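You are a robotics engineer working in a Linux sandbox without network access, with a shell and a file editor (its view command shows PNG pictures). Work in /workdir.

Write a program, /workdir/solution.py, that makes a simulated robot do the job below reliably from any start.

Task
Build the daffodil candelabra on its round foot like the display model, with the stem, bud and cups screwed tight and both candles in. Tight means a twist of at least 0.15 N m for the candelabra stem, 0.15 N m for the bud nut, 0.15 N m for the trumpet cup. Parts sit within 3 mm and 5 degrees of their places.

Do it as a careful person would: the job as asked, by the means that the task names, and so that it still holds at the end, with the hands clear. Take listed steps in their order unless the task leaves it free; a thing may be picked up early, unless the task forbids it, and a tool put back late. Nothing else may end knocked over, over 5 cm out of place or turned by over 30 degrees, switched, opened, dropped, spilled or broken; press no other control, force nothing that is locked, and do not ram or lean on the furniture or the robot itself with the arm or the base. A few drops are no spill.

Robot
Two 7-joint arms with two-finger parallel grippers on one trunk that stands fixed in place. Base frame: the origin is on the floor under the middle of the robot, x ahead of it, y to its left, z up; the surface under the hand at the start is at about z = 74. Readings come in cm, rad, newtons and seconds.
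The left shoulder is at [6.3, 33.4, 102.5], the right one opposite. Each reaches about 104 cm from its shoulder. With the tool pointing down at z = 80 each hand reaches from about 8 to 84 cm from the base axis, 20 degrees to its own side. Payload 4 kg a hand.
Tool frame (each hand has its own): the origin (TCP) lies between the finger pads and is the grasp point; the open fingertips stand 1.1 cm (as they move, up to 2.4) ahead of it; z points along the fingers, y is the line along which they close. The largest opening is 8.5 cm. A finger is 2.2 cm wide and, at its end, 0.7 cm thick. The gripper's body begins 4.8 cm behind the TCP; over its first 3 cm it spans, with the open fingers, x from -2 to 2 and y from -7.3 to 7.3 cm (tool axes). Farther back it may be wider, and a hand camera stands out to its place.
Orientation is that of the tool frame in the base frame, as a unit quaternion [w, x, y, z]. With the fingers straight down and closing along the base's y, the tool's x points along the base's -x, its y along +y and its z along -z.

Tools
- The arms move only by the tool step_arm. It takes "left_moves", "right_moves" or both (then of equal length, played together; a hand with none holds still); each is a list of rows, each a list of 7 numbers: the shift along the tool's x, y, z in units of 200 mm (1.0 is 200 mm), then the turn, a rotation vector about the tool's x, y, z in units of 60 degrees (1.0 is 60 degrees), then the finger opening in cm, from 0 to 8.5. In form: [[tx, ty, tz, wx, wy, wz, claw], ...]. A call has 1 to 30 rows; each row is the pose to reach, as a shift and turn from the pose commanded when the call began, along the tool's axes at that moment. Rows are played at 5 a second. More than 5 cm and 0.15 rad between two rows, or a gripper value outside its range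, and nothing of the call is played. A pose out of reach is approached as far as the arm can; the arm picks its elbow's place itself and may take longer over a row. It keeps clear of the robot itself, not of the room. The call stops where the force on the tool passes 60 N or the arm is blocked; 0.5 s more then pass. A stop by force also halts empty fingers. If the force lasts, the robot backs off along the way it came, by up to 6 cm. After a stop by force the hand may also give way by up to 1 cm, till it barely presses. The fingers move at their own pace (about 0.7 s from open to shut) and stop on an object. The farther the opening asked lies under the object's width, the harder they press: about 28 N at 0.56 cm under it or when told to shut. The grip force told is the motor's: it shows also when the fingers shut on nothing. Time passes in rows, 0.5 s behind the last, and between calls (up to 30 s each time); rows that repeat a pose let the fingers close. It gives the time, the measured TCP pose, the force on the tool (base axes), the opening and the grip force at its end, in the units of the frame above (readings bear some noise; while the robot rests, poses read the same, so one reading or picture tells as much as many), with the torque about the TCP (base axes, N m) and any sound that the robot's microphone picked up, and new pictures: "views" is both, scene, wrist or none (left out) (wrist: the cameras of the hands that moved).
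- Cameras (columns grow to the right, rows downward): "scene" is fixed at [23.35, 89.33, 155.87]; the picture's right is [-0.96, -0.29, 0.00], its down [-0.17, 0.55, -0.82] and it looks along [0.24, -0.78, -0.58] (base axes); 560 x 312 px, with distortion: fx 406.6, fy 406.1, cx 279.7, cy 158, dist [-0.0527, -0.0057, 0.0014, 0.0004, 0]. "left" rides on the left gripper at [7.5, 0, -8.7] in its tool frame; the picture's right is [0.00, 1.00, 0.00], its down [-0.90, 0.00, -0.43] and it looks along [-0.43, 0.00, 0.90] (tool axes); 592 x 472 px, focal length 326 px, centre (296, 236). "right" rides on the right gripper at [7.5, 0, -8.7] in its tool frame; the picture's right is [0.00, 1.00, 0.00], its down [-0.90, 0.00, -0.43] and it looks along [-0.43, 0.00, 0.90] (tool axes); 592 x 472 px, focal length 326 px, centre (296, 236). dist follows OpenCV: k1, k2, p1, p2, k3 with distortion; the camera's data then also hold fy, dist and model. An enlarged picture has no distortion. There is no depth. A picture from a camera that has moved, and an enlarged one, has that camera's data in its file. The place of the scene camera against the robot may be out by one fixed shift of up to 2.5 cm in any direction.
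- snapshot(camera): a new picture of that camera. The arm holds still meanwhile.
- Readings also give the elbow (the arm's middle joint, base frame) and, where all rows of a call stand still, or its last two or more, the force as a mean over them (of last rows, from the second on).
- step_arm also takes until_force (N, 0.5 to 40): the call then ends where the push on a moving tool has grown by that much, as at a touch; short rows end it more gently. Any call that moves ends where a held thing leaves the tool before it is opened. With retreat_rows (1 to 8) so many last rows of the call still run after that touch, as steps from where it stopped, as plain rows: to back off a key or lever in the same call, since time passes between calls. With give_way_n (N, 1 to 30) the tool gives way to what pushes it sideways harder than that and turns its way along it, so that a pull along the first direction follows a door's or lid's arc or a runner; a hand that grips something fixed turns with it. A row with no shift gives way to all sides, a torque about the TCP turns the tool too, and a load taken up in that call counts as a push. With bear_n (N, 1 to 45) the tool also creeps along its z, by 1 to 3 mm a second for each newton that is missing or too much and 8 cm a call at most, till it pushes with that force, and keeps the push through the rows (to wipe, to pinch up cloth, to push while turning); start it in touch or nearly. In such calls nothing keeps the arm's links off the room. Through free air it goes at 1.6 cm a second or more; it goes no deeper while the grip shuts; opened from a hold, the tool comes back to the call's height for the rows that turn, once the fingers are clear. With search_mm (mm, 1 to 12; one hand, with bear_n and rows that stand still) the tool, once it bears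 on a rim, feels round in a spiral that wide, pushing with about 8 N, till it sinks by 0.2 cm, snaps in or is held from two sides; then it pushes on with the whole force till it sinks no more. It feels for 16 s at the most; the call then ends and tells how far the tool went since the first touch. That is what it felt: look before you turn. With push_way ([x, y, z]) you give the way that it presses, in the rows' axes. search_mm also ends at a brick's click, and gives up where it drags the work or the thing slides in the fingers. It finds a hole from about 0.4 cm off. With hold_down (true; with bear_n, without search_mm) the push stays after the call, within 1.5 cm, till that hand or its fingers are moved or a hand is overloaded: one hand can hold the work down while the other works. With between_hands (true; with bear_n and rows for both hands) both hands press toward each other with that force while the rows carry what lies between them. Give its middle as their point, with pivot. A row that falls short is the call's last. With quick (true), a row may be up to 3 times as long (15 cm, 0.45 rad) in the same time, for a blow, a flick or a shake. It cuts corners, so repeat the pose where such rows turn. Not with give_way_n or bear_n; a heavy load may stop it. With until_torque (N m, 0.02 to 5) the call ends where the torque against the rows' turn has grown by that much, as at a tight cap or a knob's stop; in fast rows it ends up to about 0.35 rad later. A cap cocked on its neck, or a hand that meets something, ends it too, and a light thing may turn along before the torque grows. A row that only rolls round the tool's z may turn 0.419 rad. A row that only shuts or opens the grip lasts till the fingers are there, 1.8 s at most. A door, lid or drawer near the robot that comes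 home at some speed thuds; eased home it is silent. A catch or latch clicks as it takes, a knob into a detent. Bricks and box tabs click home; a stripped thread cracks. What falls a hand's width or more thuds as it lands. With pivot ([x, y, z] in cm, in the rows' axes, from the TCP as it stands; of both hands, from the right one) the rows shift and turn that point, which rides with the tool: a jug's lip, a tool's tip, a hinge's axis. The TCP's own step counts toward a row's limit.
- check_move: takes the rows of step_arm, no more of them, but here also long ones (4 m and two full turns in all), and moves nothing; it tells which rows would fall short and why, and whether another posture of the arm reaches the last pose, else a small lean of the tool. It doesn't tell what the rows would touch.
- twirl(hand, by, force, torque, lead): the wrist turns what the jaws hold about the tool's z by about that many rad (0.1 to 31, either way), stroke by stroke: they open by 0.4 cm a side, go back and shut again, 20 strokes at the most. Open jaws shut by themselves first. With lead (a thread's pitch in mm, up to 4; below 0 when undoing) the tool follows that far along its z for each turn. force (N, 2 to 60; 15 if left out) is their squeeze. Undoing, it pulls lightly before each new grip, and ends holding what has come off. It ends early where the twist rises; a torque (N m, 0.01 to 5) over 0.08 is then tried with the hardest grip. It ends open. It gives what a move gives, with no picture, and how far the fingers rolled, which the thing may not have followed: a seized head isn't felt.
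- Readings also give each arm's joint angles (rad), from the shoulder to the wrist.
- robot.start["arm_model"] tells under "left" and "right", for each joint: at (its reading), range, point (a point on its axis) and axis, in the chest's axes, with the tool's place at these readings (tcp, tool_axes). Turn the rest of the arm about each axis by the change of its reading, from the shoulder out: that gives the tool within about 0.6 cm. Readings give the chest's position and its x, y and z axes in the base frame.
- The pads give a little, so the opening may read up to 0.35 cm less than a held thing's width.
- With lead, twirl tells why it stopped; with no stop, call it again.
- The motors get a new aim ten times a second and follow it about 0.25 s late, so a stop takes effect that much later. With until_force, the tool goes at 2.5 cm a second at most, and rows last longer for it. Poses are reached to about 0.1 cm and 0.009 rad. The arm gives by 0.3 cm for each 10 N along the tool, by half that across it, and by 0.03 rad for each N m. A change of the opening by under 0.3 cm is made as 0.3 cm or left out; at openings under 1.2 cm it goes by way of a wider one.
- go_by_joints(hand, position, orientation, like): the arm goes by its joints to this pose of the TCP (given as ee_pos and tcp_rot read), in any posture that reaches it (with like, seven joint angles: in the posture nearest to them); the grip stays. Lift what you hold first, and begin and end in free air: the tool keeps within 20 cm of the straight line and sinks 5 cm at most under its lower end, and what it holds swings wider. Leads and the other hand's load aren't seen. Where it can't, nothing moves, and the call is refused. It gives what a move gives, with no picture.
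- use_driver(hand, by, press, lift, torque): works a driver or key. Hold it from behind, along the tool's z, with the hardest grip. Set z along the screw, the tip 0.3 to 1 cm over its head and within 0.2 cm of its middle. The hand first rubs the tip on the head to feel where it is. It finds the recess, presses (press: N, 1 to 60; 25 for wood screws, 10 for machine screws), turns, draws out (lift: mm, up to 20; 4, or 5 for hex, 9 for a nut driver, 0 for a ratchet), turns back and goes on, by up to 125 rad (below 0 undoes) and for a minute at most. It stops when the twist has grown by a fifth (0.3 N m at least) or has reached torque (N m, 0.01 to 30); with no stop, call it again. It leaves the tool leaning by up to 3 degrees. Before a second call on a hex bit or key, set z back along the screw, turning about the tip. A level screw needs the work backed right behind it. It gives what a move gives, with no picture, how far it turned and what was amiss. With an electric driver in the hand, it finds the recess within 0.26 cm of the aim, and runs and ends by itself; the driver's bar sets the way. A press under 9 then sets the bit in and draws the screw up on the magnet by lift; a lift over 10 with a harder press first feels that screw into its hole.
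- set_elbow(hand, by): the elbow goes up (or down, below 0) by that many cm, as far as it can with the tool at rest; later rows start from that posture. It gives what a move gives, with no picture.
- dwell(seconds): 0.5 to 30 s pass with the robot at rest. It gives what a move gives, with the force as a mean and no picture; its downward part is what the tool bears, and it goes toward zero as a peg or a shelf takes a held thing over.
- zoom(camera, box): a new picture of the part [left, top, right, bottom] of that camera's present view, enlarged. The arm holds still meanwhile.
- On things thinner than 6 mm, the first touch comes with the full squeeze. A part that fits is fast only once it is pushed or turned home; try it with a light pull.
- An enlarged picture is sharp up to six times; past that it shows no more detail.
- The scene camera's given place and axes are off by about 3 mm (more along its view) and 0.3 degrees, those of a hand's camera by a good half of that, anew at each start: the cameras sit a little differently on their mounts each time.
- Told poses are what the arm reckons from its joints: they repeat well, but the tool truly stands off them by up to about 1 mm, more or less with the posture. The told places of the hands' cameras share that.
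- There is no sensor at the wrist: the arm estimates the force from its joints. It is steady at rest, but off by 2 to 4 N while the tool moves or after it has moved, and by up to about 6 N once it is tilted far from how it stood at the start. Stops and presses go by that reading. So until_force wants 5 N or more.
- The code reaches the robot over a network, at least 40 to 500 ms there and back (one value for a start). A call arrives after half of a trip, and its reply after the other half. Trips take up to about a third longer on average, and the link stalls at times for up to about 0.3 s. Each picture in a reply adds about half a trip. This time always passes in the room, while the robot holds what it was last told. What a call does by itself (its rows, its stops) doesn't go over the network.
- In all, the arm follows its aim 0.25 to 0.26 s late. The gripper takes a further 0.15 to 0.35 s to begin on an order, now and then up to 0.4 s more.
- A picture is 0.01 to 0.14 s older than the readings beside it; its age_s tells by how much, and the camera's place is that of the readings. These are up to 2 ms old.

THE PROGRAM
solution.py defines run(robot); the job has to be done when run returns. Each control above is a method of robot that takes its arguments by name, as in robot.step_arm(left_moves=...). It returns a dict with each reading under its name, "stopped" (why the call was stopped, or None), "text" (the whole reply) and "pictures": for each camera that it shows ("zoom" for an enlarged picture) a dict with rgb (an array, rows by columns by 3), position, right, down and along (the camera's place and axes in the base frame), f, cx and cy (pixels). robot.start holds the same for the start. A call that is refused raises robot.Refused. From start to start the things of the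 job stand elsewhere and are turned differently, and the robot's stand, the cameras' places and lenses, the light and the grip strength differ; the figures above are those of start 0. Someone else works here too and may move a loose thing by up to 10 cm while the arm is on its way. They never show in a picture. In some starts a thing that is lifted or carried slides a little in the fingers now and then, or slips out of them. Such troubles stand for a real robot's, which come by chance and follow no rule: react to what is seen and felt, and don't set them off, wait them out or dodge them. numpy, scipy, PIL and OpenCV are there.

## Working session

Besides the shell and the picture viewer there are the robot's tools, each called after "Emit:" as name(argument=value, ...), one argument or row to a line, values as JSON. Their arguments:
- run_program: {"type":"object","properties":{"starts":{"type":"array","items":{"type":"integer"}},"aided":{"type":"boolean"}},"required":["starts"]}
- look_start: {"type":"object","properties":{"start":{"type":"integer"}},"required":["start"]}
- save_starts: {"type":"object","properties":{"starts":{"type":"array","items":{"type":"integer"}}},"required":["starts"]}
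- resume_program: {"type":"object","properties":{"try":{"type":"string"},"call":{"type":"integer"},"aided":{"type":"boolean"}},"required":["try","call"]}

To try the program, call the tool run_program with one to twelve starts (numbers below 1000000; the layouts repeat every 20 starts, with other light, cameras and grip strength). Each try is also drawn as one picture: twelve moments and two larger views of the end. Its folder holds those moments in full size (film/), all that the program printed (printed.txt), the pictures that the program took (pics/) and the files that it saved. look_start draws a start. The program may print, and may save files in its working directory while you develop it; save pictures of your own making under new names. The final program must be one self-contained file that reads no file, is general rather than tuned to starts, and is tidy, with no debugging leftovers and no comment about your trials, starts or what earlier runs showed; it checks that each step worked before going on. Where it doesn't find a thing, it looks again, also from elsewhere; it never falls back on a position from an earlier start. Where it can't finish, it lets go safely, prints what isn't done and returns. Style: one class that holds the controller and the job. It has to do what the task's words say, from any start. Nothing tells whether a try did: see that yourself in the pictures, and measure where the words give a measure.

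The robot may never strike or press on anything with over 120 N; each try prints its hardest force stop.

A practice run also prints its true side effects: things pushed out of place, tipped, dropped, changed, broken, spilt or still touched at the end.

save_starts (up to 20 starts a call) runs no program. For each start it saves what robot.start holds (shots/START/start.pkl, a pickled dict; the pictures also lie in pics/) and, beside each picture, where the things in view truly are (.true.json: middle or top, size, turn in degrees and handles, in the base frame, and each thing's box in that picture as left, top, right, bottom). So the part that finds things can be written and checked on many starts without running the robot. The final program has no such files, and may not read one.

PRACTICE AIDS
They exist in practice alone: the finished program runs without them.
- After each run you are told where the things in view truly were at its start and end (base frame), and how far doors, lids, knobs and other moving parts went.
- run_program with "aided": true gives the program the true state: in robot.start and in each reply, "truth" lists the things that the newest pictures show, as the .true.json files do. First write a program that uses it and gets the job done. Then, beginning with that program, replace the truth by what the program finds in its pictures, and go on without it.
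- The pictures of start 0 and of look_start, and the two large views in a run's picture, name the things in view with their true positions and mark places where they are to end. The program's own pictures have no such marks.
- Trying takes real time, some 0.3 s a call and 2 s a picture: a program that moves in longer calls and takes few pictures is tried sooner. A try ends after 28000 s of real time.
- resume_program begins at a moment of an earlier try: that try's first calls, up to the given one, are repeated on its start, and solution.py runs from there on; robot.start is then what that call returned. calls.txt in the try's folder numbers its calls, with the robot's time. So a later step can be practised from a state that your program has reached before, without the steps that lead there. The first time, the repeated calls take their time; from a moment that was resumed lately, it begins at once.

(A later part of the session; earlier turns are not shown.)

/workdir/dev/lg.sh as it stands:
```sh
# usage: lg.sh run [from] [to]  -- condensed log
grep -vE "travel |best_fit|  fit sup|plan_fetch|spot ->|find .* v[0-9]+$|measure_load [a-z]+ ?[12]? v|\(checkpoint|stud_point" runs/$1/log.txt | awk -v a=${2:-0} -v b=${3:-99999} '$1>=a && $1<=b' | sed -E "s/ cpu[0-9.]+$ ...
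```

Emit:
run_program(
  starts=[105,113,109,117,108,100,101,102,103,104,106,111],
  aided=true,
)

```text
start 105: the program ran to its end; ended at 1417 s after 914 calls; force stops 0; side effects: none; picture: runs/021_start105/film.png
truly, at the start (base frame, cm): candelabra foot middle [39.3, 12.3, 76.3], turned 86.0 degrees; leaf collar middle [37.2, 50.4, 76.1], turned -166.0 degrees; candelabra arm middle [43.8, 36.3, 78.6], turned -90.0 degrees; petal ring middle [40.4, -1.8, 77.0], turned -94.0 degrees; lilac candle middle [60.1, -2.5, 79.8], turned -58.0 degrees; petal ring middle [39.8, -11.3, 77.0], turned -94.0 degrees; lilac candle middle [63.6, -8.0, 79.8], turned -58.0 degrees; candelabra stem middle [34.3, 43.8, 80.8], turned -90.0 degrees; bud nut middle [48.4, -22.6, 75.3], turned -76.0 degrees; trumpet cup middle [58.1, 6.8, 75.9], turned -136.0 degrees; trumpet cup middle [33.0, -14.8, 75.9], turned -148.0 degrees; parts board middle [44.5, -9.1, 75.5], turned -94.0 degrees; finished display model middle [75.1, 19.9, 92.1], turned -107.0 degrees; candle block middle [61.8, -5.3, 75.3], turned -58.0 degrees; parts board middle [39.3, 36.3, 76.4], turned -90.0 degrees; display riser middle [75.1, 19.9, 76.5], turned -107.0 degrees
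truly, at the end (base frame, cm): candelabra foot middle [39.5, 13.1, 76.3], turned 87.0 degrees; leaf collar middle [39.5, 13.1, 78.5], turned 31.0 degrees; candelabra arm middle [39.5, 13.0, 87.1], turned -151.0 degrees; petal ring middle [32.6, 9.1, 88.7], turned -91.0 degrees; lilac candle middle [46.5, 17.0, 95.1], turned -53.0 degrees; petal ring middle [46.6, 17.0, 88.7], turned -91.0 degrees; lilac candle middle [32.6, 9.2, 95.1], turned -30.0 degrees; candelabra stem middle [39.5, 13.1, 83.2], turned -167.0 degrees; bud nut middle [39.5, 13.1, 89.8], turned -179.0 degrees; trumpet cup middle [46.5, 17.0, 90.7], turned -154.0 degrees; trumpet cup middle [32.5, 9.1, 90.7], turned 158.0 degrees; parts board middle [39.3, 36.3, 76.4], turned -90.0 degrees; finished display model middle [75.1, 19.9, 92.1], turned -107.0 degrees
arm: it slipped out of the fingers
The candelabra is built.

start 113: the program ran to its end; ended at 1564 s after 877 calls; force stops 0; side effects: none; picture: runs/021_start113/film.png
truly, at the start (base frame, cm): candelabra foot middle [33.8, -0.6, 76.3], turned -85.0 degrees; leaf collar middle [54.7, 15.2, 76.1], turned 162.0 degrees; candelabra arm middle [35.2, 21.5, 78.6], turned -82.0 degrees; petal ring middle [35.1, -19.4, 77.0], turned -114.0 degrees; lilac candle middle [57.1, -20.8, 79.8], turned -97.0 degrees; petal ring middle [31.3, -28.1, 77.0], turned -114.0 degrees; lilac candle middle [56.4, -27.4, 79.8], turned -97.0 degrees; candelabra stem middle [24.7, 27.7, 80.8], turned -82.0 degrees; bud nut middle [26.3, -35.4, 76.7], turned 1.0 degrees; trumpet cup middle [50.1, -2.3, 75.9], turned -67.0 degrees; trumpet cup middle [54.7, -9.8, 75.9], turned -139.0 degrees; finished display model middle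 [71.8, -3.2, 92.1], turned -105.0 degrees; candle block middle [56.8, -24.1, 75.3], turned -97.0 degrees; parts board middle [36.4, -27.6, 75.5], turned -114.0 degrees; display riser middle [71.8, -3.2, 76.5], turned -105.0 degrees; parts board middle [30.7, 20.9, 76.4], turned -82.0 degrees
truly, at the end (base frame, cm): candelabra foot middle [34.0, -0.1, 76.3], turned -86.0 degrees; leaf collar middle [34.0, 0.0, 78.5], turned -152.0 degrees; candelabra arm middle [33.9, 0.0, 87.1], turned -149.0 degrees; petal ring middle [40.8, 4.1, 88.7], turned -89.0 degrees; lilac candle middle [40.8, 4.1, 95.1], turned -69.0 degrees; petal ring middle [27.1, -4.1, 88.7], turned -89.0 degrees; lilac candle middle [27.1, -4.1, 95.1], turned -56.0 degrees; candelabra stem middle [34.0, -0.1, 83.2], turned -178.0 degrees; bud nut middle [34.0, -0.1, 89.8], turned -155.0 degrees; trumpet cup middle [27.1, -4.1, 90.7], turned -70.0 degrees; trumpet cup middle [40.8, 4.1, 90.7], turned -142.0 degrees; candle block middle [56.8, -24.1, 75.3], turned -97.0 degrees; parts board middle [36.4, -27.6, 75.5], turned -114.0 degrees
The candelabra is built.

start 109: the program ran to its end; ended at 1936 s after 1053 calls; force stops 0; side effects: none; picture: runs/021_start109/film.png
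truly, at the start (base frame, cm): candelabra foot middle [33.3, -1.8, 76.3], turned 102.0 degrees; leaf collar middle [48.4, -2.5, 76.1], turned 36.0 degrees; candelabra arm middle [44.2, 26.1, 78.6], turned -70.0 degrees; petal ring middle [31.8, -17.7, 77.0], turned -86.0 degrees; lilac candle middle [51.5, -19.4, 79.8], turned -71.0 degrees; petal ring middle [32.4, -27.2, 77.0], turned -86.0 degrees; lilac candle middle [53.6, -25.6, 79.8], turned -71.0 degrees; candelabra stem middle [32.7, 29.9, 80.8], turned -70.0 degrees; bud nut middle [58.1, -10.4, 75.2], turned 166.0 degrees; trumpet cup middle [40.7, -17.1, 77.3], turned -86.0 degrees; trumpet cup middle [60.3, -20.0, 75.9], turned 91.0 degrees; finished display model middle [69.6, 10.6, 92.1], turned -67.0 degrees; candle block middle [52.5, -22.5, 75.3], turned -71.0 degrees; parts board middle [36.7, -24.4, 75.5], turned -86.0 degrees; display riser middle [69.6, 10.6, 76.5], turned -67.0 degrees; parts board middle [40.0, 24.6, 76.4], turned -70.0 degrees
truly, at the end (base frame, cm): candelabra foot middle [32.4, -5.0, 76.3], turned 98.0 degrees; leaf collar middle [32.5, -5.0, 78.5], turned -36.0 degrees; candelabra arm middle [32.4, -4.9, 87.1], turned -52.0 degrees; petal ring middle [37.4, -11.2, 88.7], turned -53.0 degrees; lilac candle middle [27.5, 1.4, 95.1], turned -28.0 degrees; petal ring middle [27.6, 1.3, 88.7], turned -53.0 degrees; lilac candle middle [37.3, -11.2, 95.1], turned -43.0 degrees; candelabra stem middle [32.4, -5.0, 83.2], turned -126.0 degrees; bud nut middle [32.4, -5.0, 89.8], turned -152.0 degrees; trumpet cup middle [27.5, 1.4, 90.7], turned -19.0 degrees; trumpet cup middle [37.3, -11.3, 90.7], turned 99.0 degrees; candle block middle [52.5, -22.5, 75.3], turned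 -71.0 degrees; parts board middle [40.0, 24.6, 76.4], turned -70.0 degrees
bud: the other hand has no hold on the foot
bud: the other hand has no hold on the foot
cup 1: the left arm has no way there
cup 1: the left arm has no way there
The candelabra is built.

start 117: the program ran to its end; ended at 1577 s after 834 calls; force stops 0; side effects: none; picture: runs/021_start117/film.png
truly, at the start (base frame, cm): candelabra foot middle [49.5, -7.5, 76.3], turned -89.0 degrees; leaf collar middle [48.1, 27.0, 76.1], turned -137.0 degrees; candelabra arm middle [40.1, 21.7, 78.6], turned -94.0 degrees; petal ring middle [40.7, -20.6, 77.0], turned -87.0 degrees; lilac candle middle [60.2, -18.4, 79.8], turned -89.0 degrees; petal ring middle [41.1, -30.1, 77.0], turned -87.0 degrees; lilac candle middle [60.3, -25.0, 79.8], turned -89.0 degrees; candelabra stem middle [31.1, 29.8, 80.8], turned -94.0 degrees; bud nut middle [60.7, -5.2, 75.2], turned -162.0 degrees; trumpet cup middle [67.1, -19.9, 75.9], turned 96.0 degrees; trumpet cup middle [32.4, -21.8, 75.9], turned -163.0 degrees; parts board middle [45.5, -27.3, 75.5], turned -87.0 degrees; candle block middle [60.3, -21.7, 75.3], turned -89.0 degrees; parts board middle [35.6, 21.9, 76.4], turned -94.0 degrees; finished display model middle [75.1, 3.1, 92.1], turned -108.0 degrees; display riser middle [75.1, 3.1, 76.5], turned -108.0 degrees
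truly, at the end (base frame, cm): candelabra foot middle [49.6, -7.8, 76.3], turned -89.0 degrees; leaf collar middle [49.6, -7.9, 78.5], turned 179.0 degrees; candelabra arm middle [49.6, -7.9, 87.1], turned 0.0 degrees; petal ring middle [57.5, -7.8, 88.7], turned -60.0 degrees; lilac candle middle [57.6, -7.9, 95.1], turned -79.0 degrees; petal ring middle [41.7, -7.9, 88.7], turned -119.0 degrees; lilac candle middle [41.6, -7.8, 95.1], turned -66.0 degrees; candelabra stem middle [49.6, -7.8, 83.2], turned 134.0 degrees; bud nut middle [49.6, -7.8, 89.8], turned -42.0 degrees; trumpet cup middle [57.6, -7.9, 90.7], turned 81.0 degrees; trumpet cup middle [41.6, -7.9, 90.7], turned -175.0 degrees; parts board middle [45.5, -27.3, 75.5], turned -87.0 degrees
The candelabra is built.

start 108: the program ran to its end; ended at 2020 s after 1108 calls; force stops 0; side effects: none; picture: runs/021_start108/film.png
truly, at the start (base frame, cm): candelabra foot middle [59.0, 14.5, 76.3], turned -171.0 degrees; leaf collar middle [27.7, -3.2, 76.1], turned -150.0 degrees; candelabra arm middle [43.2, 16.9, 78.6], turned -93.0 degrees; petal ring middle [26.4, -20.8, 77.0], turned -78.0 degrees; lilac candle middle [49.2, -22.7, 79.8], turned -80.0 degrees; petal ring middle [28.4, -30.1, 77.0], turned -78.0 degrees; lilac candle middle [50.3, -29.2, 79.8], turned -80.0 degrees; candelabra stem middle [34.1, 24.9, 80.8], turned -93.0 degrees; bud nut middle [50.0, -37.1, 75.2], turned 85.0 degrees; trumpet cup middle [50.3, -5.8, 75.9], turned -12.0 degrees; trumpet cup middle [53.2, -11.7, 75.9], turned -67.0 degrees; finished display model middle [69.7, -15.7, 92.1], turned -91.0 degrees; candle block middle [49.7, -26.0, 75.3], turned -80.0 degrees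; parts board middle [38.7, 17.2, 76.4], turned -93.0 degrees; display riser middle [69.7, -15.7, 76.5], turned -91.0 degrees; parts board middle [32.3, -26.8, 75.5], turned -78.0 degrees
truly, at the end (base frame, cm): candelabra foot middle [59.5, 15.1, 76.3], turned -170.0 degrees; leaf collar middle [59.6, 15.1, 78.5], turned 178.0 degrees; candelabra arm middle [59.5, 15.2, 87.1], turned -2.0 degrees; petal ring middle [51.6, 15.4, 88.7], turned -2.0 degrees; lilac candle middle [51.6, 15.4, 95.1], turned -50.0 degrees; petal ring middle [67.5, 14.9, 88.7], turned 58.0 degrees; lilac candle middle [67.5, 14.9, 95.1], turned -36.0 degrees; candelabra stem middle [59.5, 15.1, 83.2], turned -67.0 degrees; bud nut middle [59.5, 15.1, 89.8], turned 46.0 degrees; trumpet cup middle [67.5, 14.9, 90.7], turned 3.0 degrees; trumpet cup middle [51.5, 15.4, 90.7], turned -61.0 degrees; candle block middle [49.7, -26.0, 75.3], turned -80.0 degrees; finished display model middle [69.7, -15.7, 92.1], turned -91.0 degrees
collar: it slipped out of the fingers
collar: the left arm has no way there
collar: the fingers missed it
collar: it slipped out of the fingers
collar: the fingers missed it
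collar: the fingers missed it
collar: it slipped out of the fingers
The candelabra is built.

start 100: the program ran to its end; ended at 1501 s after 914 calls; force stops 0; side effects: none; picture: runs/021_start100/film.png
truly, at the start (base frame, cm): candelabra foot middle [37.6, -6.1, 76.3], turned 48.0 degrees; leaf collar middle [39.2, 6.5, 76.3], turned -20.0 degrees; candelabra arm middle [51.5, 18.5, 78.6], turned -75.0 degrees; petal ring middle [34.6, -25.0, 77.0], turned -97.0 degrees; lilac candle middle [60.3, -17.4, 79.8], turned -71.0 degrees; petal ring middle [33.5, -34.5, 77.0], turned -97.0 degrees; lilac candle middle [62.5, -23.6, 79.8], turned -71.0 degrees; candelabra stem middle [40.3, 23.2, 80.8], turned -75.0 degrees; bud nut middle [42.0, -47.0, 75.3], turned -10.0 degrees; trumpet cup middle [53.6, 0.1, 75.9], turned -36.0 degrees; trumpet cup middle [61.0, -37.0, 75.9], turned -158.0 degrees; parts board middle [38.3, -32.5, 75.5], turned -97.0 degrees; finished display model middle [78.7, -9.9, 92.1], turned -112.0 degrees; parts board middle [47.1, 17.3, 76.4], turned -75.0 degrees; candle block middle [61.4, -20.5, 75.3], turned -71.0 degrees; display riser middle [78.7, -9.9, 76.5], turned -112.0 degrees
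truly, at the end (base frame, cm): candelabra foot middle [37.4, -6.5, 76.3], turned 47.0 degrees; leaf collar middle [37.5, -6.5, 78.5], turned -31.0 degrees; candelabra arm middle [37.5, -6.5, 87.1], turned -29.0 degrees; petal ring middle [30.5, -2.5, 88.7], turned -30.0 degrees; lilac candle middle [30.5, -2.5, 95.1], turned -28.0 degrees; petal ring middle [44.5, -10.3, 88.7], turned -89.0 degrees; lilac candle middle [44.5, -10.3, 95.1], turned -40.0 degrees; candelabra stem middle [37.4, -6.5, 83.2], turned -127.0 degrees; bud nut middle [37.4, -6.5, 89.8], turned 154.0 degrees; trumpet cup middle [30.5, -2.6, 90.7], turned -40.0 degrees; trumpet cup middle [44.5, -10.3, 90.7], turned -136.0 degrees; parts board middle [38.3, -32.5, 75.5], turned -97.0 degrees
The candelabra is built.

start 101: the program ran to its end; ended at 1316 s after 826 calls; force stops 0; side effects: none; picture: runs/021_start101/film.png
truly, at the start (base frame, cm): candelabra foot middle [47.8, 6.0, 76.3], turned 81.0 degrees; leaf collar middle [24.9, 36.4, 76.1], turned 49.0 degrees; candelabra arm middle [50.7, 29.4, 78.6], turned -108.0 degrees; petal ring middle [31.3, -10.9, 77.0], turned -89.0 degrees; lilac candle middle [53.1, -6.1, 79.8], turned -76.0 degrees; petal ring middle [31.4, -20.4, 77.0], turned -89.0 degrees; lilac candle middle [54.7, -12.5, 79.8], turned -76.0 degrees; candelabra stem middle [43.9, 39.5, 80.8], turned -108.0 degrees; bud nut middle [52.8, -25.9, 75.2], turned -64.0 degrees; trumpet cup middle [39.1, -23.5, 77.3], turned 163.0 degrees; trumpet cup middle [29.6, 1.0, 75.9], turned 34.0 degrees; finished display model middle [71.5, -0.1, 92.1], turned -109.0 degrees; candle block middle [53.9, -9.3, 75.3], turned -76.0 degrees;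 parts board middle [35.9, -17.8, 75.5], turned -89.0 degrees; parts board middle [46.4, 30.8, 76.4], turned -108.0 degrees; display riser middle [71.5, -0.1, 76.5], turned -109.0 degrees
truly, at the end (base frame, cm): candelabra foot middle [47.9, 5.6, 76.3], turned 79.0 degrees; leaf collar middle [48.0, 5.6, 78.5], turned -33.0 degrees; candelabra arm middle [48.0, 5.6, 87.1], turned 149.0 degrees; petal ring middle [54.8, 1.5, 88.7], turned -31.0 degrees; lilac candle middle [54.8, 1.4, 95.1], turned -45.0 degrees; petal ring middle [41.2, 9.8, 88.7], turned -31.0 degrees; lilac candle middle [41.2, 9.8, 95.1], turned -58.0 degrees; candelabra stem middle [47.9, 5.6, 83.2], turned -165.0 degrees; bud nut middle [47.9, 5.6, 89.8], turned -24.0 degrees; trumpet cup middle [54.8, 1.4, 90.7], turned 172.0 degrees; trumpet cup middle [41.2, 9.7, 90.7], turned 35.0 degrees; parts board middle [46.4, 30.8, 76.4], turned -108.0 degrees
The candelabra is built.

start 102: the program ran to its end; ended at 1598 s after 909 calls; force stops 0; side effects: none; picture: runs/021_start102/film.png
truly, at the start (base frame, cm): candelabra foot middle [51.4, 13.4, 76.3], turned -180.0 degrees; leaf collar middle [63.1, 9.2, 76.1], turned 92.0 degrees; candelabra arm middle [46.7, 34.4, 78.6], turned -93.0 degrees; petal ring middle [44.4, -10.5, 77.0], turned -109.0 degrees; lilac candle middle [68.7, -3.1, 79.8], turned -96.0 degrees; petal ring middle [41.2, -19.4, 77.0], turned -109.0 degrees; lilac candle middle [68.0, -9.6, 79.8], turned -96.0 degrees; candelabra stem middle [37.6, 42.5, 80.8], turned -93.0 degrees; bud nut middle [40.1, -33.0, 75.3], turned 29.0 degrees; trumpet cup middle [36.2, 6.0, 75.9], turned 160.0 degrees; trumpet cup middle [51.0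, -14.1, 77.3], turned -96.0 degrees; parts board middle [46.3, -18.6, 75.5], turned -109.0 degrees; candle block middle [68.3, -6.3, 75.3], turned -96.0 degrees; parts board middle [42.2, 34.7, 76.4], turned -93.0 degrees; finished display model middle [79.2, 20.6, 92.1], turned -93.0 degrees; display riser middle [79.2, 20.6, 76.5], turned -93.0 degrees
truly, at the end (base frame, cm): candelabra foot middle [51.6, 13.9, 76.3], turned 179.0 degrees; leaf collar middle [51.6, 13.8, 78.5], turned 177.0 degrees; candelabra arm middle [51.6, 13.9, 87.1], turned 178.0 degrees; petal ring middle [59.6, 13.5, 88.7], turned -63.0 degrees; lilac candle middle [43.6, 14.1, 95.1], turned -87.0 degrees; petal ring middle [43.6, 14.2, 88.7], turned -122.0 degrees; lilac candle middle [59.6, 13.5, 95.1], turned -74.0 degrees; candelabra stem middle [51.6, 13.9, 83.2], turned -151.0 degrees; bud nut middle [51.6, 13.9, 89.8], turned 26.0 degrees; trumpet cup middle [43.6, 14.2, 90.7], turned 148.0 degrees; trumpet cup middle [59.6, 13.5, 90.7], turned -90.0 degrees; parts board middle [42.2, 34.7, 76.4], turned -93.0 degrees
The candelabra is built.

start 103: the program ran to its end; ended at 1384 s after 863 calls; force stops 0; side effects: none; picture: runs/021_start103/film.png
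truly, at the start (base frame, cm): candelabra foot middle [45.0, 2.3, 76.3], turned -6.0 degrees; leaf collar middle [32.1, 11.8, 76.1], turned -74.0 degrees; candelabra arm middle [46.8, 25.3, 78.6], turned -88.0 degrees; petal ring middle [35.2, -14.4, 77.0], turned -89.0 degrees; lilac candle middle [54.7, -17.8, 79.8], turned -85.0 degrees; petal ring middle [35.3, -23.9, 77.0], turned -89.0 degrees; lilac candle middle [55.3, -24.4, 79.8], turned -85.0 degrees; candelabra stem middle [37.1, 32.5, 80.8], turned -88.0 degrees; bud nut middle [54.9, -35.1, 75.2], turned 55.0 degrees; trumpet cup middle [54.4, -9.8, 75.9], turned 166.0 degrees; trumpet cup middle [27.8, -28.4, 75.9], turned -60.0 degrees; parts board middle [39.8, -21.4, 75.5], turned -89.0 degrees; candle block middle [55.0, -21.1, 75.3], turned -85.0 degrees; finished display model middle [70.7, -5.5, 92.1], turned -110.0 degrees; parts board middle [42.3, 25.2, 76.4], turned -88.0 degrees; display riser middle [70.7, -5.5, 76.5], turned -110.0 degrees
truly, at the end (base frame, cm): candelabra foot middle [45.3, 3.0, 76.3], turned -7.0 degrees; leaf collar middle [45.3, 2.9, 78.5], turned 178.0 degrees; candelabra arm middle [45.4, 2.9, 87.1], turned -1.0 degrees; petal ring middle [53.4, 2.7, 88.7], turned -121.0 degrees; lilac candle middle [53.4, 2.8, 95.1], turned -83.0 degrees; petal ring middle [37.5, 3.1, 88.7], turned -2.0 degrees; lilac candle middle [37.4, 3.1, 95.1], turned -47.0 degrees; candelabra stem middle [45.3, 3.0, 83.2], turned -144.0 degrees; bud nut middle [45.3, 3.0, 89.8], turned -160.0 degrees; trumpet cup middle [53.4, 2.8, 90.7], turned 145.0 degrees; trumpet cup middle [37.4, 3.1, 90.7], turned -80.0 degrees; parts board middle [42.3, 25.2, 76.4], turned -88.0 degrees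; candle block middle [55.0, -21.1, 75.3], turned -85.0 degrees
The candelabra is built.

start 104: the program ran to its end; ended at 1437 s after 841 calls; force stops 0; side effects: none; picture: runs/021_start104/film.png
truly, at the start (base frame, cm): candelabra foot middle [51.9, 2.2, 76.3], turned 95.0 degrees; leaf collar middle [35.4, 25.9, 77.5], turned -45.0 degrees; candelabra arm middle [41.3, 32.4, 78.6], turned -79.0 degrees; petal ring middle [29.8, -4.3, 77.0], turned -94.0 degrees; lilac candle middle [56.4, -10.7, 79.8], turned -98.0 degrees; petal ring middle [29.1, -13.8, 77.0], turned -94.0 degrees; lilac candle middle [55.5, -17.2, 79.8], turned -98.0 degrees; candelabra stem middle [30.5, 37.9, 80.8], turned -79.0 degrees; bud nut middle [46.6, -16.6, 75.3], turned -69.0 degrees; trumpet cup middle [23.1, -21.5, 75.9], turned -100.0 degrees; trumpet cup middle [36.8, 7.1, 75.9], turned 73.0 degrees; parts board middle [36.9, 31.5, 76.4], turned -79.0 degrees; candle block middle [55.9, -13.9, 75.3], turned -98.0 degrees; finished display model middle [70.1, -0.9, 92.1], turned -78.0 degrees; parts board middle [33.8, -11.6, 75.5], turned -94.0 degrees; display riser middle [70.1, -0.9, 76.5], turned -78.0 degrees
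truly, at the end (base frame, cm): candelabra foot middle [51.9, 1.8, 76.3], turned 94.0 degrees; leaf collar middle [51.8, 1.7, 78.5], turned -46.0 degrees; candelabra arm middle [52.0, 1.8, 87.1], turned -44.0 degrees; petal ring middle [57.8, -3.7, 88.7], turned -44.0 degrees; lilac candle middle [57.7, -3.8, 95.1], turned -112.0 degrees; petal ring middle [46.3, 7.3, 88.7], turned -104.0 degrees; lilac candle middle [46.3, 7.4, 95.1], turned -73.0 degrees; candelabra stem middle [51.9, 1.8, 83.2], turned -174.0 degrees; bud nut middle [51.9, 1.8, 89.8], turned -74.0 degrees; trumpet cup middle [46.2, 7.3, 90.7], turned -155.0 degrees; trumpet cup middle [57.7, -3.8, 90.7], turned 87.0 degrees; parts board middle [36.9, 31.5, 76.4], turned -79.0 degrees
The candelabra is built.

start 106: the program ran to its end; ended at 1508 s after 854 calls; force stops 0; side effects: none; picture: runs/021_start106/film.png
truly, at the start (base frame, cm): candelabra foot middle [29.9, -6.8, 76.3], turned 120.0 degrees; leaf collar middle [53.7, -3.5, 76.1], turned 79.0 degrees; candelabra arm middle [49.5, 19.6, 78.6], turned -118.0 degrees; petal ring middle [33.7, -26.2, 77.0], turned -88.0 degrees; lilac candle middle [52.0, -17.7, 79.8], turned -84.0 degrees; petal ring middle [34.0, -35.7, 77.0], turned -88.0 degrees; lilac candle middle [52.7, -24.3, 79.8], turned -84.0 degrees; candelabra stem middle [44.7, 30.7, 80.8], turned -118.0 degrees; bud nut middle [62.4, -23.8, 75.2], turned 25.0 degrees; trumpet cup middle [44.1, -46.2, 75.9], turned -140.0 degrees; trumpet cup middle [46.7, -32.9, 77.3], turned 169.0 degrees; parts board middle [38.4, -33.1, 75.5], turned -88.0 degrees; parts board middle [45.5, 21.7, 76.4], turned -118.0 degrees; candle block middle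 [52.4, -21.0, 75.3], turned -84.0 degrees; finished display model middle [73.1, -6.9, 92.1], turned -92.0 degrees; display riser middle [73.1, -6.9, 76.5], turned -92.0 degrees
truly, at the end (base frame, cm): candelabra foot middle [29.6, -7.1, 76.3], turned 119.0 degrees; leaf collar middle [29.6, -7.1, 78.5], turned 133.0 degrees; candelabra arm middle [29.6, -7.2, 87.1], turned 134.0 degrees; petal ring middle [35.3, -12.8, 88.7], turned -105.0 degrees; lilac candle middle [35.2, -12.8, 95.1], turned -64.0 degrees; lilac candle middle [24.0, -1.5, 95.1], turned -43.0 degrees; candelabra stem middle [29.6, -7.1, 83.2], turned 165.0 degrees; bud nut middle [29.6, -7.1, 89.8], turned -156.0 degrees; trumpet cup middle [35.2, -12.9, 90.7], turned 161.0 degrees; parts board middle [38.4, -33.1, 75.5], turned -88.0 degrees; candle block middle [52.4, -21.0, 75.3], turned -84.0 degrees; parts board middle [45.5, 21.7, 76.4], turned -118.0 degrees
The candelabra is built.

start 111: the program ran to its end; ended at 1391 s after 874 calls; force stops 0; side effects: none; picture: runs/021_start111/film.png
truly, at the start (base frame, cm): candelabra foot middle [34.7, 6.8, 76.3], turned -78.0 degrees; leaf collar middle [67.8, 6.3, 76.1], turned -69.0 degrees; candelabra arm middle [64.1, 22.9, 78.6], turned -76.0 degrees; petal ring middle [45.5, -19.6, 77.0], turned -88.0 degrees; lilac candle middle [70.3, -14.5, 79.8], turned -111.0 degrees; petal ring middle [45.8, -29.0, 77.0], turned -88.0 degrees; lilac candle middle [68.0, -20.7, 79.8], turned -111.0 degrees; candelabra stem middle [53.1, 27.9, 80.8], turned -76.0 degrees; bud nut middle [35.6, -17.2, 75.2], turned -107.0 degrees; trumpet cup middle [60.1, -8.8, 75.9], turned 94.0 degrees; trumpet cup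 middle [60.2, -1.1, 75.9], turned -20.0 degrees; parts board middle [59.8, 21.8, 76.4], turned -76.0 degrees; parts board middle [50.2, -26.4, 75.5], turned -88.0 degrees; finished display model middle [82.8, -0.9, 92.1], turned -91.0 degrees; candle block middle [69.1, -17.6, 75.3], turned -111.0 degrees; display riser middle [82.8, -0.9, 76.5], turned -91.0 degrees
truly, at the end (base frame, cm): candelabra foot middle [34.8, 7.1, 76.3], turned -79.0 degrees; leaf collar middle [34.9, 7.1, 78.5], turned 28.0 degrees; candelabra arm middle [34.8, 7.0, 87.1], turned 32.0 degrees; petal ring middle [41.6, 11.4, 88.7], turned -88.0 degrees; lilac candle middle [28.0, 2.8, 95.1], turned -32.0 degrees; petal ring middle [28.1, 2.8, 88.7], turned -88.0 degrees; lilac candle middle [41.5, 11.3, 95.1], turned -66.0 degrees; candelabra stem middle [34.8, 7.1, 83.2], turned -121.0 degrees; bud nut middle [34.8, 7.1, 89.8], turned -99.0 degrees; trumpet cup middle [41.6, 11.3, 90.7], turned 105.0 degrees; trumpet cup middle [28.0, 2.8, 90.7], turned -56.0 degrees; parts board middle [50.2, -26.4, 75.5], turned -88.0 degrees
stem: it slipped out of the fingers
cup 2: it slipped out of the fingers
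The candelabra is built.
```

```bash
cd /workdir && python dev/tight.py runs/021_* 2>&1 | cut -c1-200; for r in runs/021_*; do echo -n "$(basename $r) $(grep -m1 -o 'grip [0-9.]*' $r/log.txt) : "; grep "follow_leaves" $r/log.txt | sed -E 's/.*true arm.* y(-?[0-9.]+) t[0-9]+ collar.*y(-?[0-9.]+) t.*/\1 \2/' | awk '{d=$1-$2; while(d>90)d-=180; while(d<-90)d+=180; printf "%d ", d}'; echo; done
```

```text
 tart100 stem: past   6/  9 foot 0.0,  0 arm   0 | bud: past  14/ 13 foot 0.1, -1 arm  -3 | cup 1: past  18/ 18 foot 0.1,  0 arm  -1 | cup 2: past  21/ 21 foot 0.2,  0 arm  -1
 tart101 stem: past  14/ 15 foot 0.2, -1 arm   0 | bud: past  20/ 19 foot 0.1,  0 arm  -3 | cup 1: past  17/ 17 foot 0.1,  0 arm   0 | cup 2: past  24/ 24 foot 0.0, -1 arm   1
 tart102 stem: past  11/ 14 foot 0.2,  0 arm   0 | bud: past  17/ 16 foot 0.4,  0 arm  -3 | cup 1: past  18/ 19 foot 0.1,  0 arm  -1 | cup 2: past  18/ 18 foot 0.0, -1 arm   0
 tart103 stem: past  12/ 13 foot 0.2,  1 arm   0 | bud: past  19/ 18 foot 0.1, -1 arm  -1 | cup 1: past  24/ 24 foot 0.1,  0 arm  -1 | cup 2: past  19/ 19 foot 0.3,  0 arm   0
 tart104 stem: past  13/ 13 foot 0.2,  0 arm   0 | bud: past  16/ 15 foot 0.1,  1 arm  -1 | cup 1: past  19/ 19 foot 0.0, -1 arm  -1 | cup 2: past  22/ 22 foot 0.1, -1 arm  -1
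 tart105 stem: past  14/ 16 foot 0.3,  1 arm   0 | bud: past  21/ 22 foot 0.2,  0 arm  -4 | cup 1: past  24/ 23 foot 0.2,  0 arm  -1 | cup 2: past  21/ 21 foot 0.2,  0 arm  -1
 tart106 stem: past  14/ 16 foot 0.2, -1 arm   0 | bud: past  20/ 19 foot 0.1,  0 arm  -1 | cup 1: past  23/ 23 foot 0.1,  0 arm   0 | cup 2: past  24/ 24 foot 0.1,  0 arm  -1
 tart108 stem: past  10/ 15 foot 0.1,  1 arm   0 | bud: past  14/ 14 foot 0.3,  0 arm  -6 | cup 1: past  19/ 19 foot 0.2,  0 arm  -2 | cup 2: past  14/ 14 foot 0.2,  0 arm  -1
 tart109 stem: past   7/ 12 foot 0.1, -1 arm   0 | bud: past  19/ 18 foot 2.7,  0 arm -27 | cup 1: past  19/ 19 foot 0.4, -1 arm   3 | cup 2: past  16/ 17 foot 0.3, -2 arm  -1
 tart111 stem: past  10/ 10 foot 0.2, -1 arm   0 | bud: past  16/ 16 foot 0.0, -1 arm   0 | cup 1: past  17/ 17 foot 0.1,  0 arm   0 | cup 2: past  18/ 18 foot 0.0,  0 arm   0
 tart113 stem: past  16/ 15 foot 0.3,  0 arm   0 | bud: past  19/ 19 foot 0.1, -1 arm  -1 | cup 1: past  21/ 21 foot 0.1,  0 arm   1 | cup 2: past  24/ 24 foot 0.1,  0 arm   0
 tart117 stem: past  13/ 13 foot 0.4,  0 arm   0 | bud: past  18/ 18 foot 0.0,  0 arm   0 | cup 1: past  25/ 25 foot 0.1,  0 arm  -1 | cup 2: past  19/ 19 foot 0.0,  0 arm  -1
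021_start100 grip 24.7 : 7 7 4 4 4 4 4 3 3 3 3 3 2 2 2 2 2 2 
021_start101 grip 36.7 : 4 4 1 1 1 1 1 1 1 1 1 1 2 2 2 2 2 2 
021_start102 grip 26.0 : 6 6 3 3 2 2 2 1 1 1 1 1 1 1 1 1 1 1 
021_start103 grip 41.6 : 3 3 2 2 2 2 2 1 1 1 1 1 1 1 1 1 1 1 
021_start104 grip 32.2 : 4 4 3 3 3 3 4 3 3 3 3 3 2 2 2 2 2 2 
021_start105 grip 40.0 : 4 4 0 0 0 0 0 -1 -1 -1 -1 -1 -2 -2 -2 -2 -2 -2 
021_start106 grip 40.7 : 4 4 3 3 3 3 3 3 3 3 3 2 1 1 1 1 1 1 
021_start108 grip 20.9 : 8 8 2 2 2 2 2 0 0 0 0 1 0 0 0 0 0 0 
021_start109 grip 23.4 : 7 7 -3 -13 -20 -20 -20 -20 -19 -19 -19 -16 -16 -16 -16 -16 -17 -17 -16 -16 -16 -16 
021_start111 grip 26.4 : 5 5 5 5 5 5 5 5 5 5 5 4 4 4 4 4 4 4 
021_start113 grip 36.7 : 3 3 2 2 2 2 2 3 3 3 3 3 3 3 3 3 3 3 
021_start117 grip 30.4 : 3 3 3 3 3 3 3 2 2 2 2 2 1 1 1 1 1 1 
```

```bash
cd /workdir && W=190 bash dev/lg.sh 021_start108 100 800 | grep -v "unwind\|go_by_joints\|height_on_seat -> None" | sed -E 's/stopped in row/row/; s/the held thing left the tool/LOST/' | awk '/install stem/{exit} {print}' | cut -c1-175 | head -110
```

```text
 100.9 #34 step right {'until_force': 10} [ 50.09 -36.98 77.37] y115 l17 F [-1.1, -1.7, -0.2] tz 0.22 w 4.45 
 104.2 #36 pick -> w 2.59 grip 20.9
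 104.2 #36 set_down bud v13
 109.2 #39 measure_load -> [39.87 -6.1 76.91] y-90 t85.1 inhand [-0.48 -0. 2.04] ERR[0.07 0.11 0.08] true [37.7, -6.2, 77.0] y62.0 t85
 114.5 #42 step right {'until_force': 6} [38.61 -5.99 77.38] y180 l5 F [-1.4, 0.0, 0.5] tz 0.25 w 2.59 row 10 (right hand): the force on the tool changed by as much as was ask
 114.5 #42 release [39.94 -6. 75.22] y-90 t85.0 off [-0.06 -0. 0.08]
 135.2 #54 match -> bud [39.96 -6.03 75.08] y-90 t84.6 ERR[ 0.07 -0.03 -0.02] true [37.8, -6.0, 75.3] y62.0 t85
 135.2 #54 pick bud v16
 144.6 #58 step left {'until_force': 10} [37.05 -6.05 77.06] y-180 l39 F [-0.2, -2.0, -0.6] tz 0.09 w 4.39 
 148.4 #60 pick -> w 2.59 grip 20.6
 148.4 #60 set_down bud v17
 153.1 #63 measure_load -> [46.09 -0.03 76.02] y-63 t0.5 inhand [-0.41 0. 1.86] ERR[ 0.07 -0.03 0.02] true [46.0, 0.0, 78.1] y38.0 t1
 158.4 #66 step left {'until_force': 6} [47.46 0.84 77.04] y-151 l46 F [-1.0, 0.1, 2.0] tz 0.3 w 2.59 row 9 (left hand): the force on the tool changed by as much as was asked;
 158.4 #66 release [46.06 0.04 74.03] y-63 t0.1 off [0.06 0.04 0.03]
 177.1 #77 match -> bud [46.12 0.07 74.15] y-65 t0.3 ERR[0.13 0.08 0.15] true [46.0, 0.0, 76.1] y38.0 t0
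 177.1 #77 persist =========== stand_up cup 1
 184.2 #83 match -> cup 1 [ 53.3 -11.61 74.12] y-7 t0.1 ERR[0.1 0.09 0.12] true [53.2, -11.7, 75.9] y-67.0 t0
 184.2 #83 persist =========== stand_up cup 2
 191.6 #89 match -> cup 2 [50.38 -5.73 74.14] y-11 t0.0 ERR[0.08 0.07 0.14] true [50.3, -5.8, 75.9] y-12.0 t0
 191.6 #89 persist =========== make_room foot
 202.1 #97 match -> foot [59.03 14.55 74.02] y2 t0.0 ERR[0.03 0.05 0.07] true [59.0, 14.5, 76.3] y-171.0 t0
 202.1 #97 plan_direction -> 0.0
 202.1 #97 persist =========== install collar
 233.5 #103 match -> collar [27.75 -3.2 74.02] y30 t0.1 ERR[ 0.06 -0.01 0.02] true [27.7, -3.2, 76.1] y-150.0 t0
 233.5 #103 pick collar v28
 241.5 #107 step left {'until_force': 10} [27.72 -3.3 76.64] y-150 l0 F [-0.1, -1.1, -0.2] tz -0.15 w 4.09 
 244.9 #109 pick -> w 3.01 grip 20.6
 244.9 #109 insert collar v29
 246.8 #111 step left {} [40.48 1.66 82.57] y-163 l0 F [-0.9, -0.9, 0.8] tz 0.0 w 0.0 row 5 (left hand): LOST 
 246.8 #111 find RAISED RuntimeError('it slipped out of the fingers')
 246.8 #111 insert RAISED RuntimeError('it slipped out of the fingers')
 246.8 #111 draw_back 
 268.6 #126 match -> collar [33.82 2.55 75.5 ] y-176 t90.3 ERR[ 0.05 -0.06 -0.01] true [33.6, 4.7, 75.5] y-176.0 t90
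 268.6 #126 pick collar v33
 285.1 #132 step right {'until_force': 10} [36.55 5.48 78.17] y-120 l12 F [-2.5, -0.8, 1.7] tz 0.27 w 1.12 
 288.2 #134 pick -> w 0.59 grip 19.8
 288.2 #134 set_down collar v34
 291.0 #137 measure_load -> [33.97 -3.96 77.49] y-132 t80.0 inhand [0.02 0. 2.04] ERR[0.09 0.17 0.06] true [32.3, -2.8, 77.8] y-129.0 t80
 298.0 #140 step right {'until_force': 6} [34.22 -0.29 78.52] y-75 l5 F [-2.3, 0.8, 2.6] tz -0.03 w 0.59 
 298.0 #140 release [34.05 -3.98 75.44] y-132 t80.2 off [ 0.05 0.02 -0.01]
 311.6 #149 match -> collar [34.52 -3.69 75.58] y-131 t90.0 ERR[0.13 0.08 0.07] true [32.8, -2.4, 75.5] y-131.0 t90
 311.6 #149 pick collar v37
 345.4 #152 check_move left hand would fall short: row 18, 19, 20, 21, 22, 23, 24, 28, 29 (row 18: joint 4 at its end (1 is at the shoulder); short by 0.6 cm and 0.052 rad; no
 347.4 #154 check_move left hand would fall short: row 18, 19, 20, 21, 22, 23, 24, 25, 28, 29 (row 18: joint 4 at its end (1 is at the shoulder); short by 0.6 cm and 0.052 rad
 347.4 #154 pick RAISED RuntimeError('the left arm has no way there')
 347.4 #154 draw_back 
 356.0 #160 match -> collar [34.48 -3.71 75.62] y-131 t90.6 ERR[0.08 0.06 0.1 ] true [32.8, -2.4, 75.5] y-131.0 t90
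 356.0 #160 pick collar v39
 364.8 #164 step right {'until_force': 10} [29.47 -4.22 77.53] y-4 l40 F [-2.8, 0.5, -1.0] tz 0.07 w 1.93 
 367.6 #166 pick RAISED RuntimeError('the fingers missed it')
 367.6 #166 draw_back 
 382.4 #175 match -> collar [34.49 -3.85 75.54] y-136 t89.7 ERR[0.03 0.06 0.05] true [33.0, -2.4, 75.5] y-136.0 t90
 382.4 #175 pick collar v42
 417.9 #179 step right {'until_force': 10} [29.49 -3.96 77.57] y171 l39 F [-1.5, -0.3, -1.2] tz 0.2 w 2.0 
 421.0 #181 pick -> w 0.0 grip 1.7
 421.0 #181 insert collar v43
 422.2 #183 step right {} [29.45 -3.86 82.61] y171 l39 F [-1.3, -0.3, -2.2] tz 0.07 w 0.0 row 1 (right hand): LOST 
 422.2 #183 find RAISED RuntimeError('it slipped out of the fingers')
 422.2 #183 insert RAISED RuntimeError('it slipped out of the fingers')
 422.2 #183 draw_back 
 442.4 #198 match -> collar [29.28 -2.08 76.01] y-151 t113.3 ERR[0.06 0.02 0.08] true [28.3, -0.4, 75.1] y-151.0 t113
 442.4 #198 pick collar v47
 480.0 #202 step right {'until_force': 10} [30.66 1.75 77. ] y-94 l23 F [-1.9, -0.5, -0.8] tz 0.13 w 1.15 
 482.9 #204 pick RAISED RuntimeError('the fingers missed it')
 482.9 #204 draw_back 
 500.2 #213 match -> collar [29.57 -2.19 76.04] y-144 t113.0 ERR[0.03 0.07 0.12] true [28.4, -0.7, 75.1] y-144.0 t113
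 500.2 #213 pick collar v50
 535.5 #217 step right {'until_force': 10} [25.63 -1.74 77.08] y159 l23 F [-1.3, -0.6, -0.3] tz 0.12 w 1.12 
 538.1 #219 pick RAISED RuntimeError('the fingers missed it')
 538.1 #219 draw_back 
 554.6 #228 match -> collar [29.65 -2.54 76.02] y-151 t114.1 ERR[0.03 0.05 0.06] true [28.7, -0.9, 75.1] y-152.0 t113
 554.6 #228 pick collar v53
 592.1 #232 step right {'until_force': 10} [25.81 -1.77 76.93] y150 l14 F [0.2, 0.6, -0.7] tz 0.03 w 1.15 
 595.2 #234 pick -> w 0.59 grip 20.1
 595.2 #234 set_down collar v54
 597.2 #236 step right {} [27.37 -3.55 83.48] y173 l15 F [0.2, -0.2, -0.9] tz 0.08 w 0.0 row 6 (right hand): LOST 
 597.2 #236 set_down RAISED RuntimeError('it slipped out of the fingers')
 597.2 #236 draw_back 
 631.1 #255 match -> collar [29.67 -5.06 74.03] y4 t0.1 ERR[ 0.07 -0.06 0.03] true [29.6, -5.0, 76.1] y-176.0 t0
 631.1 #255 pick collar v58
 641.3 #259 step left {'until_force': 10} [29.63 -5.04 76.66] y-176 l0 F [0.4, -0.5, -0.5] tz 0.05 w 4.0 
 644.4 #261 pick -> w 3.01 grip 21.3
 644.4 #261 insert collar v59
 650.3 #267 match -> foot [59.04 14.56 74.04] y2 t0.0 ERR[0.04 0.06 0.09] true [59.0, 14.5, 76.3] y-171.0 t0
 652.9 #270 measure_load -> [59.05 14.56 81.81] y0 t0.1 inhand [0.04 0. 1.82] ERR[0.05 0.06 0.01] true [59.0, 14.5, 83.9] y-180.0 t0
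 655.0 #272 measure_load -> [59.01 14.56 79.12] y-0 t0.2 inhand [ 0.04 -0. 1.81] ERR[0.01 0.06 0.02] true [59.0, 14.5, 81.2] y180.0 t0
 662.8 #275 step left {'until_force': 6} [59.04 14.56 79.02] y180 l0 F [0.1, -0.4, 1.7] tz -0.09 w 3.01 
 662.8 #275 release [59.08 14.56 76.35] y-0 t0.1 off [ 0.04 0. -0.08]
 671.4 #284 match -> foot [59.03 14.53 74.04] y2 t0.0 ERR[0.04 0.03 0.09] true [59.0, 14.5, 76.3] y-171.0 t0
 671.4 #284 height_on_seat -> -0.012414211606369463 [59.03 14.53 76.44] y-0 t0.0 ERR[0.03 0.03 0.04] true [59.0, 14.5, 78.5] y180.0 t0
```

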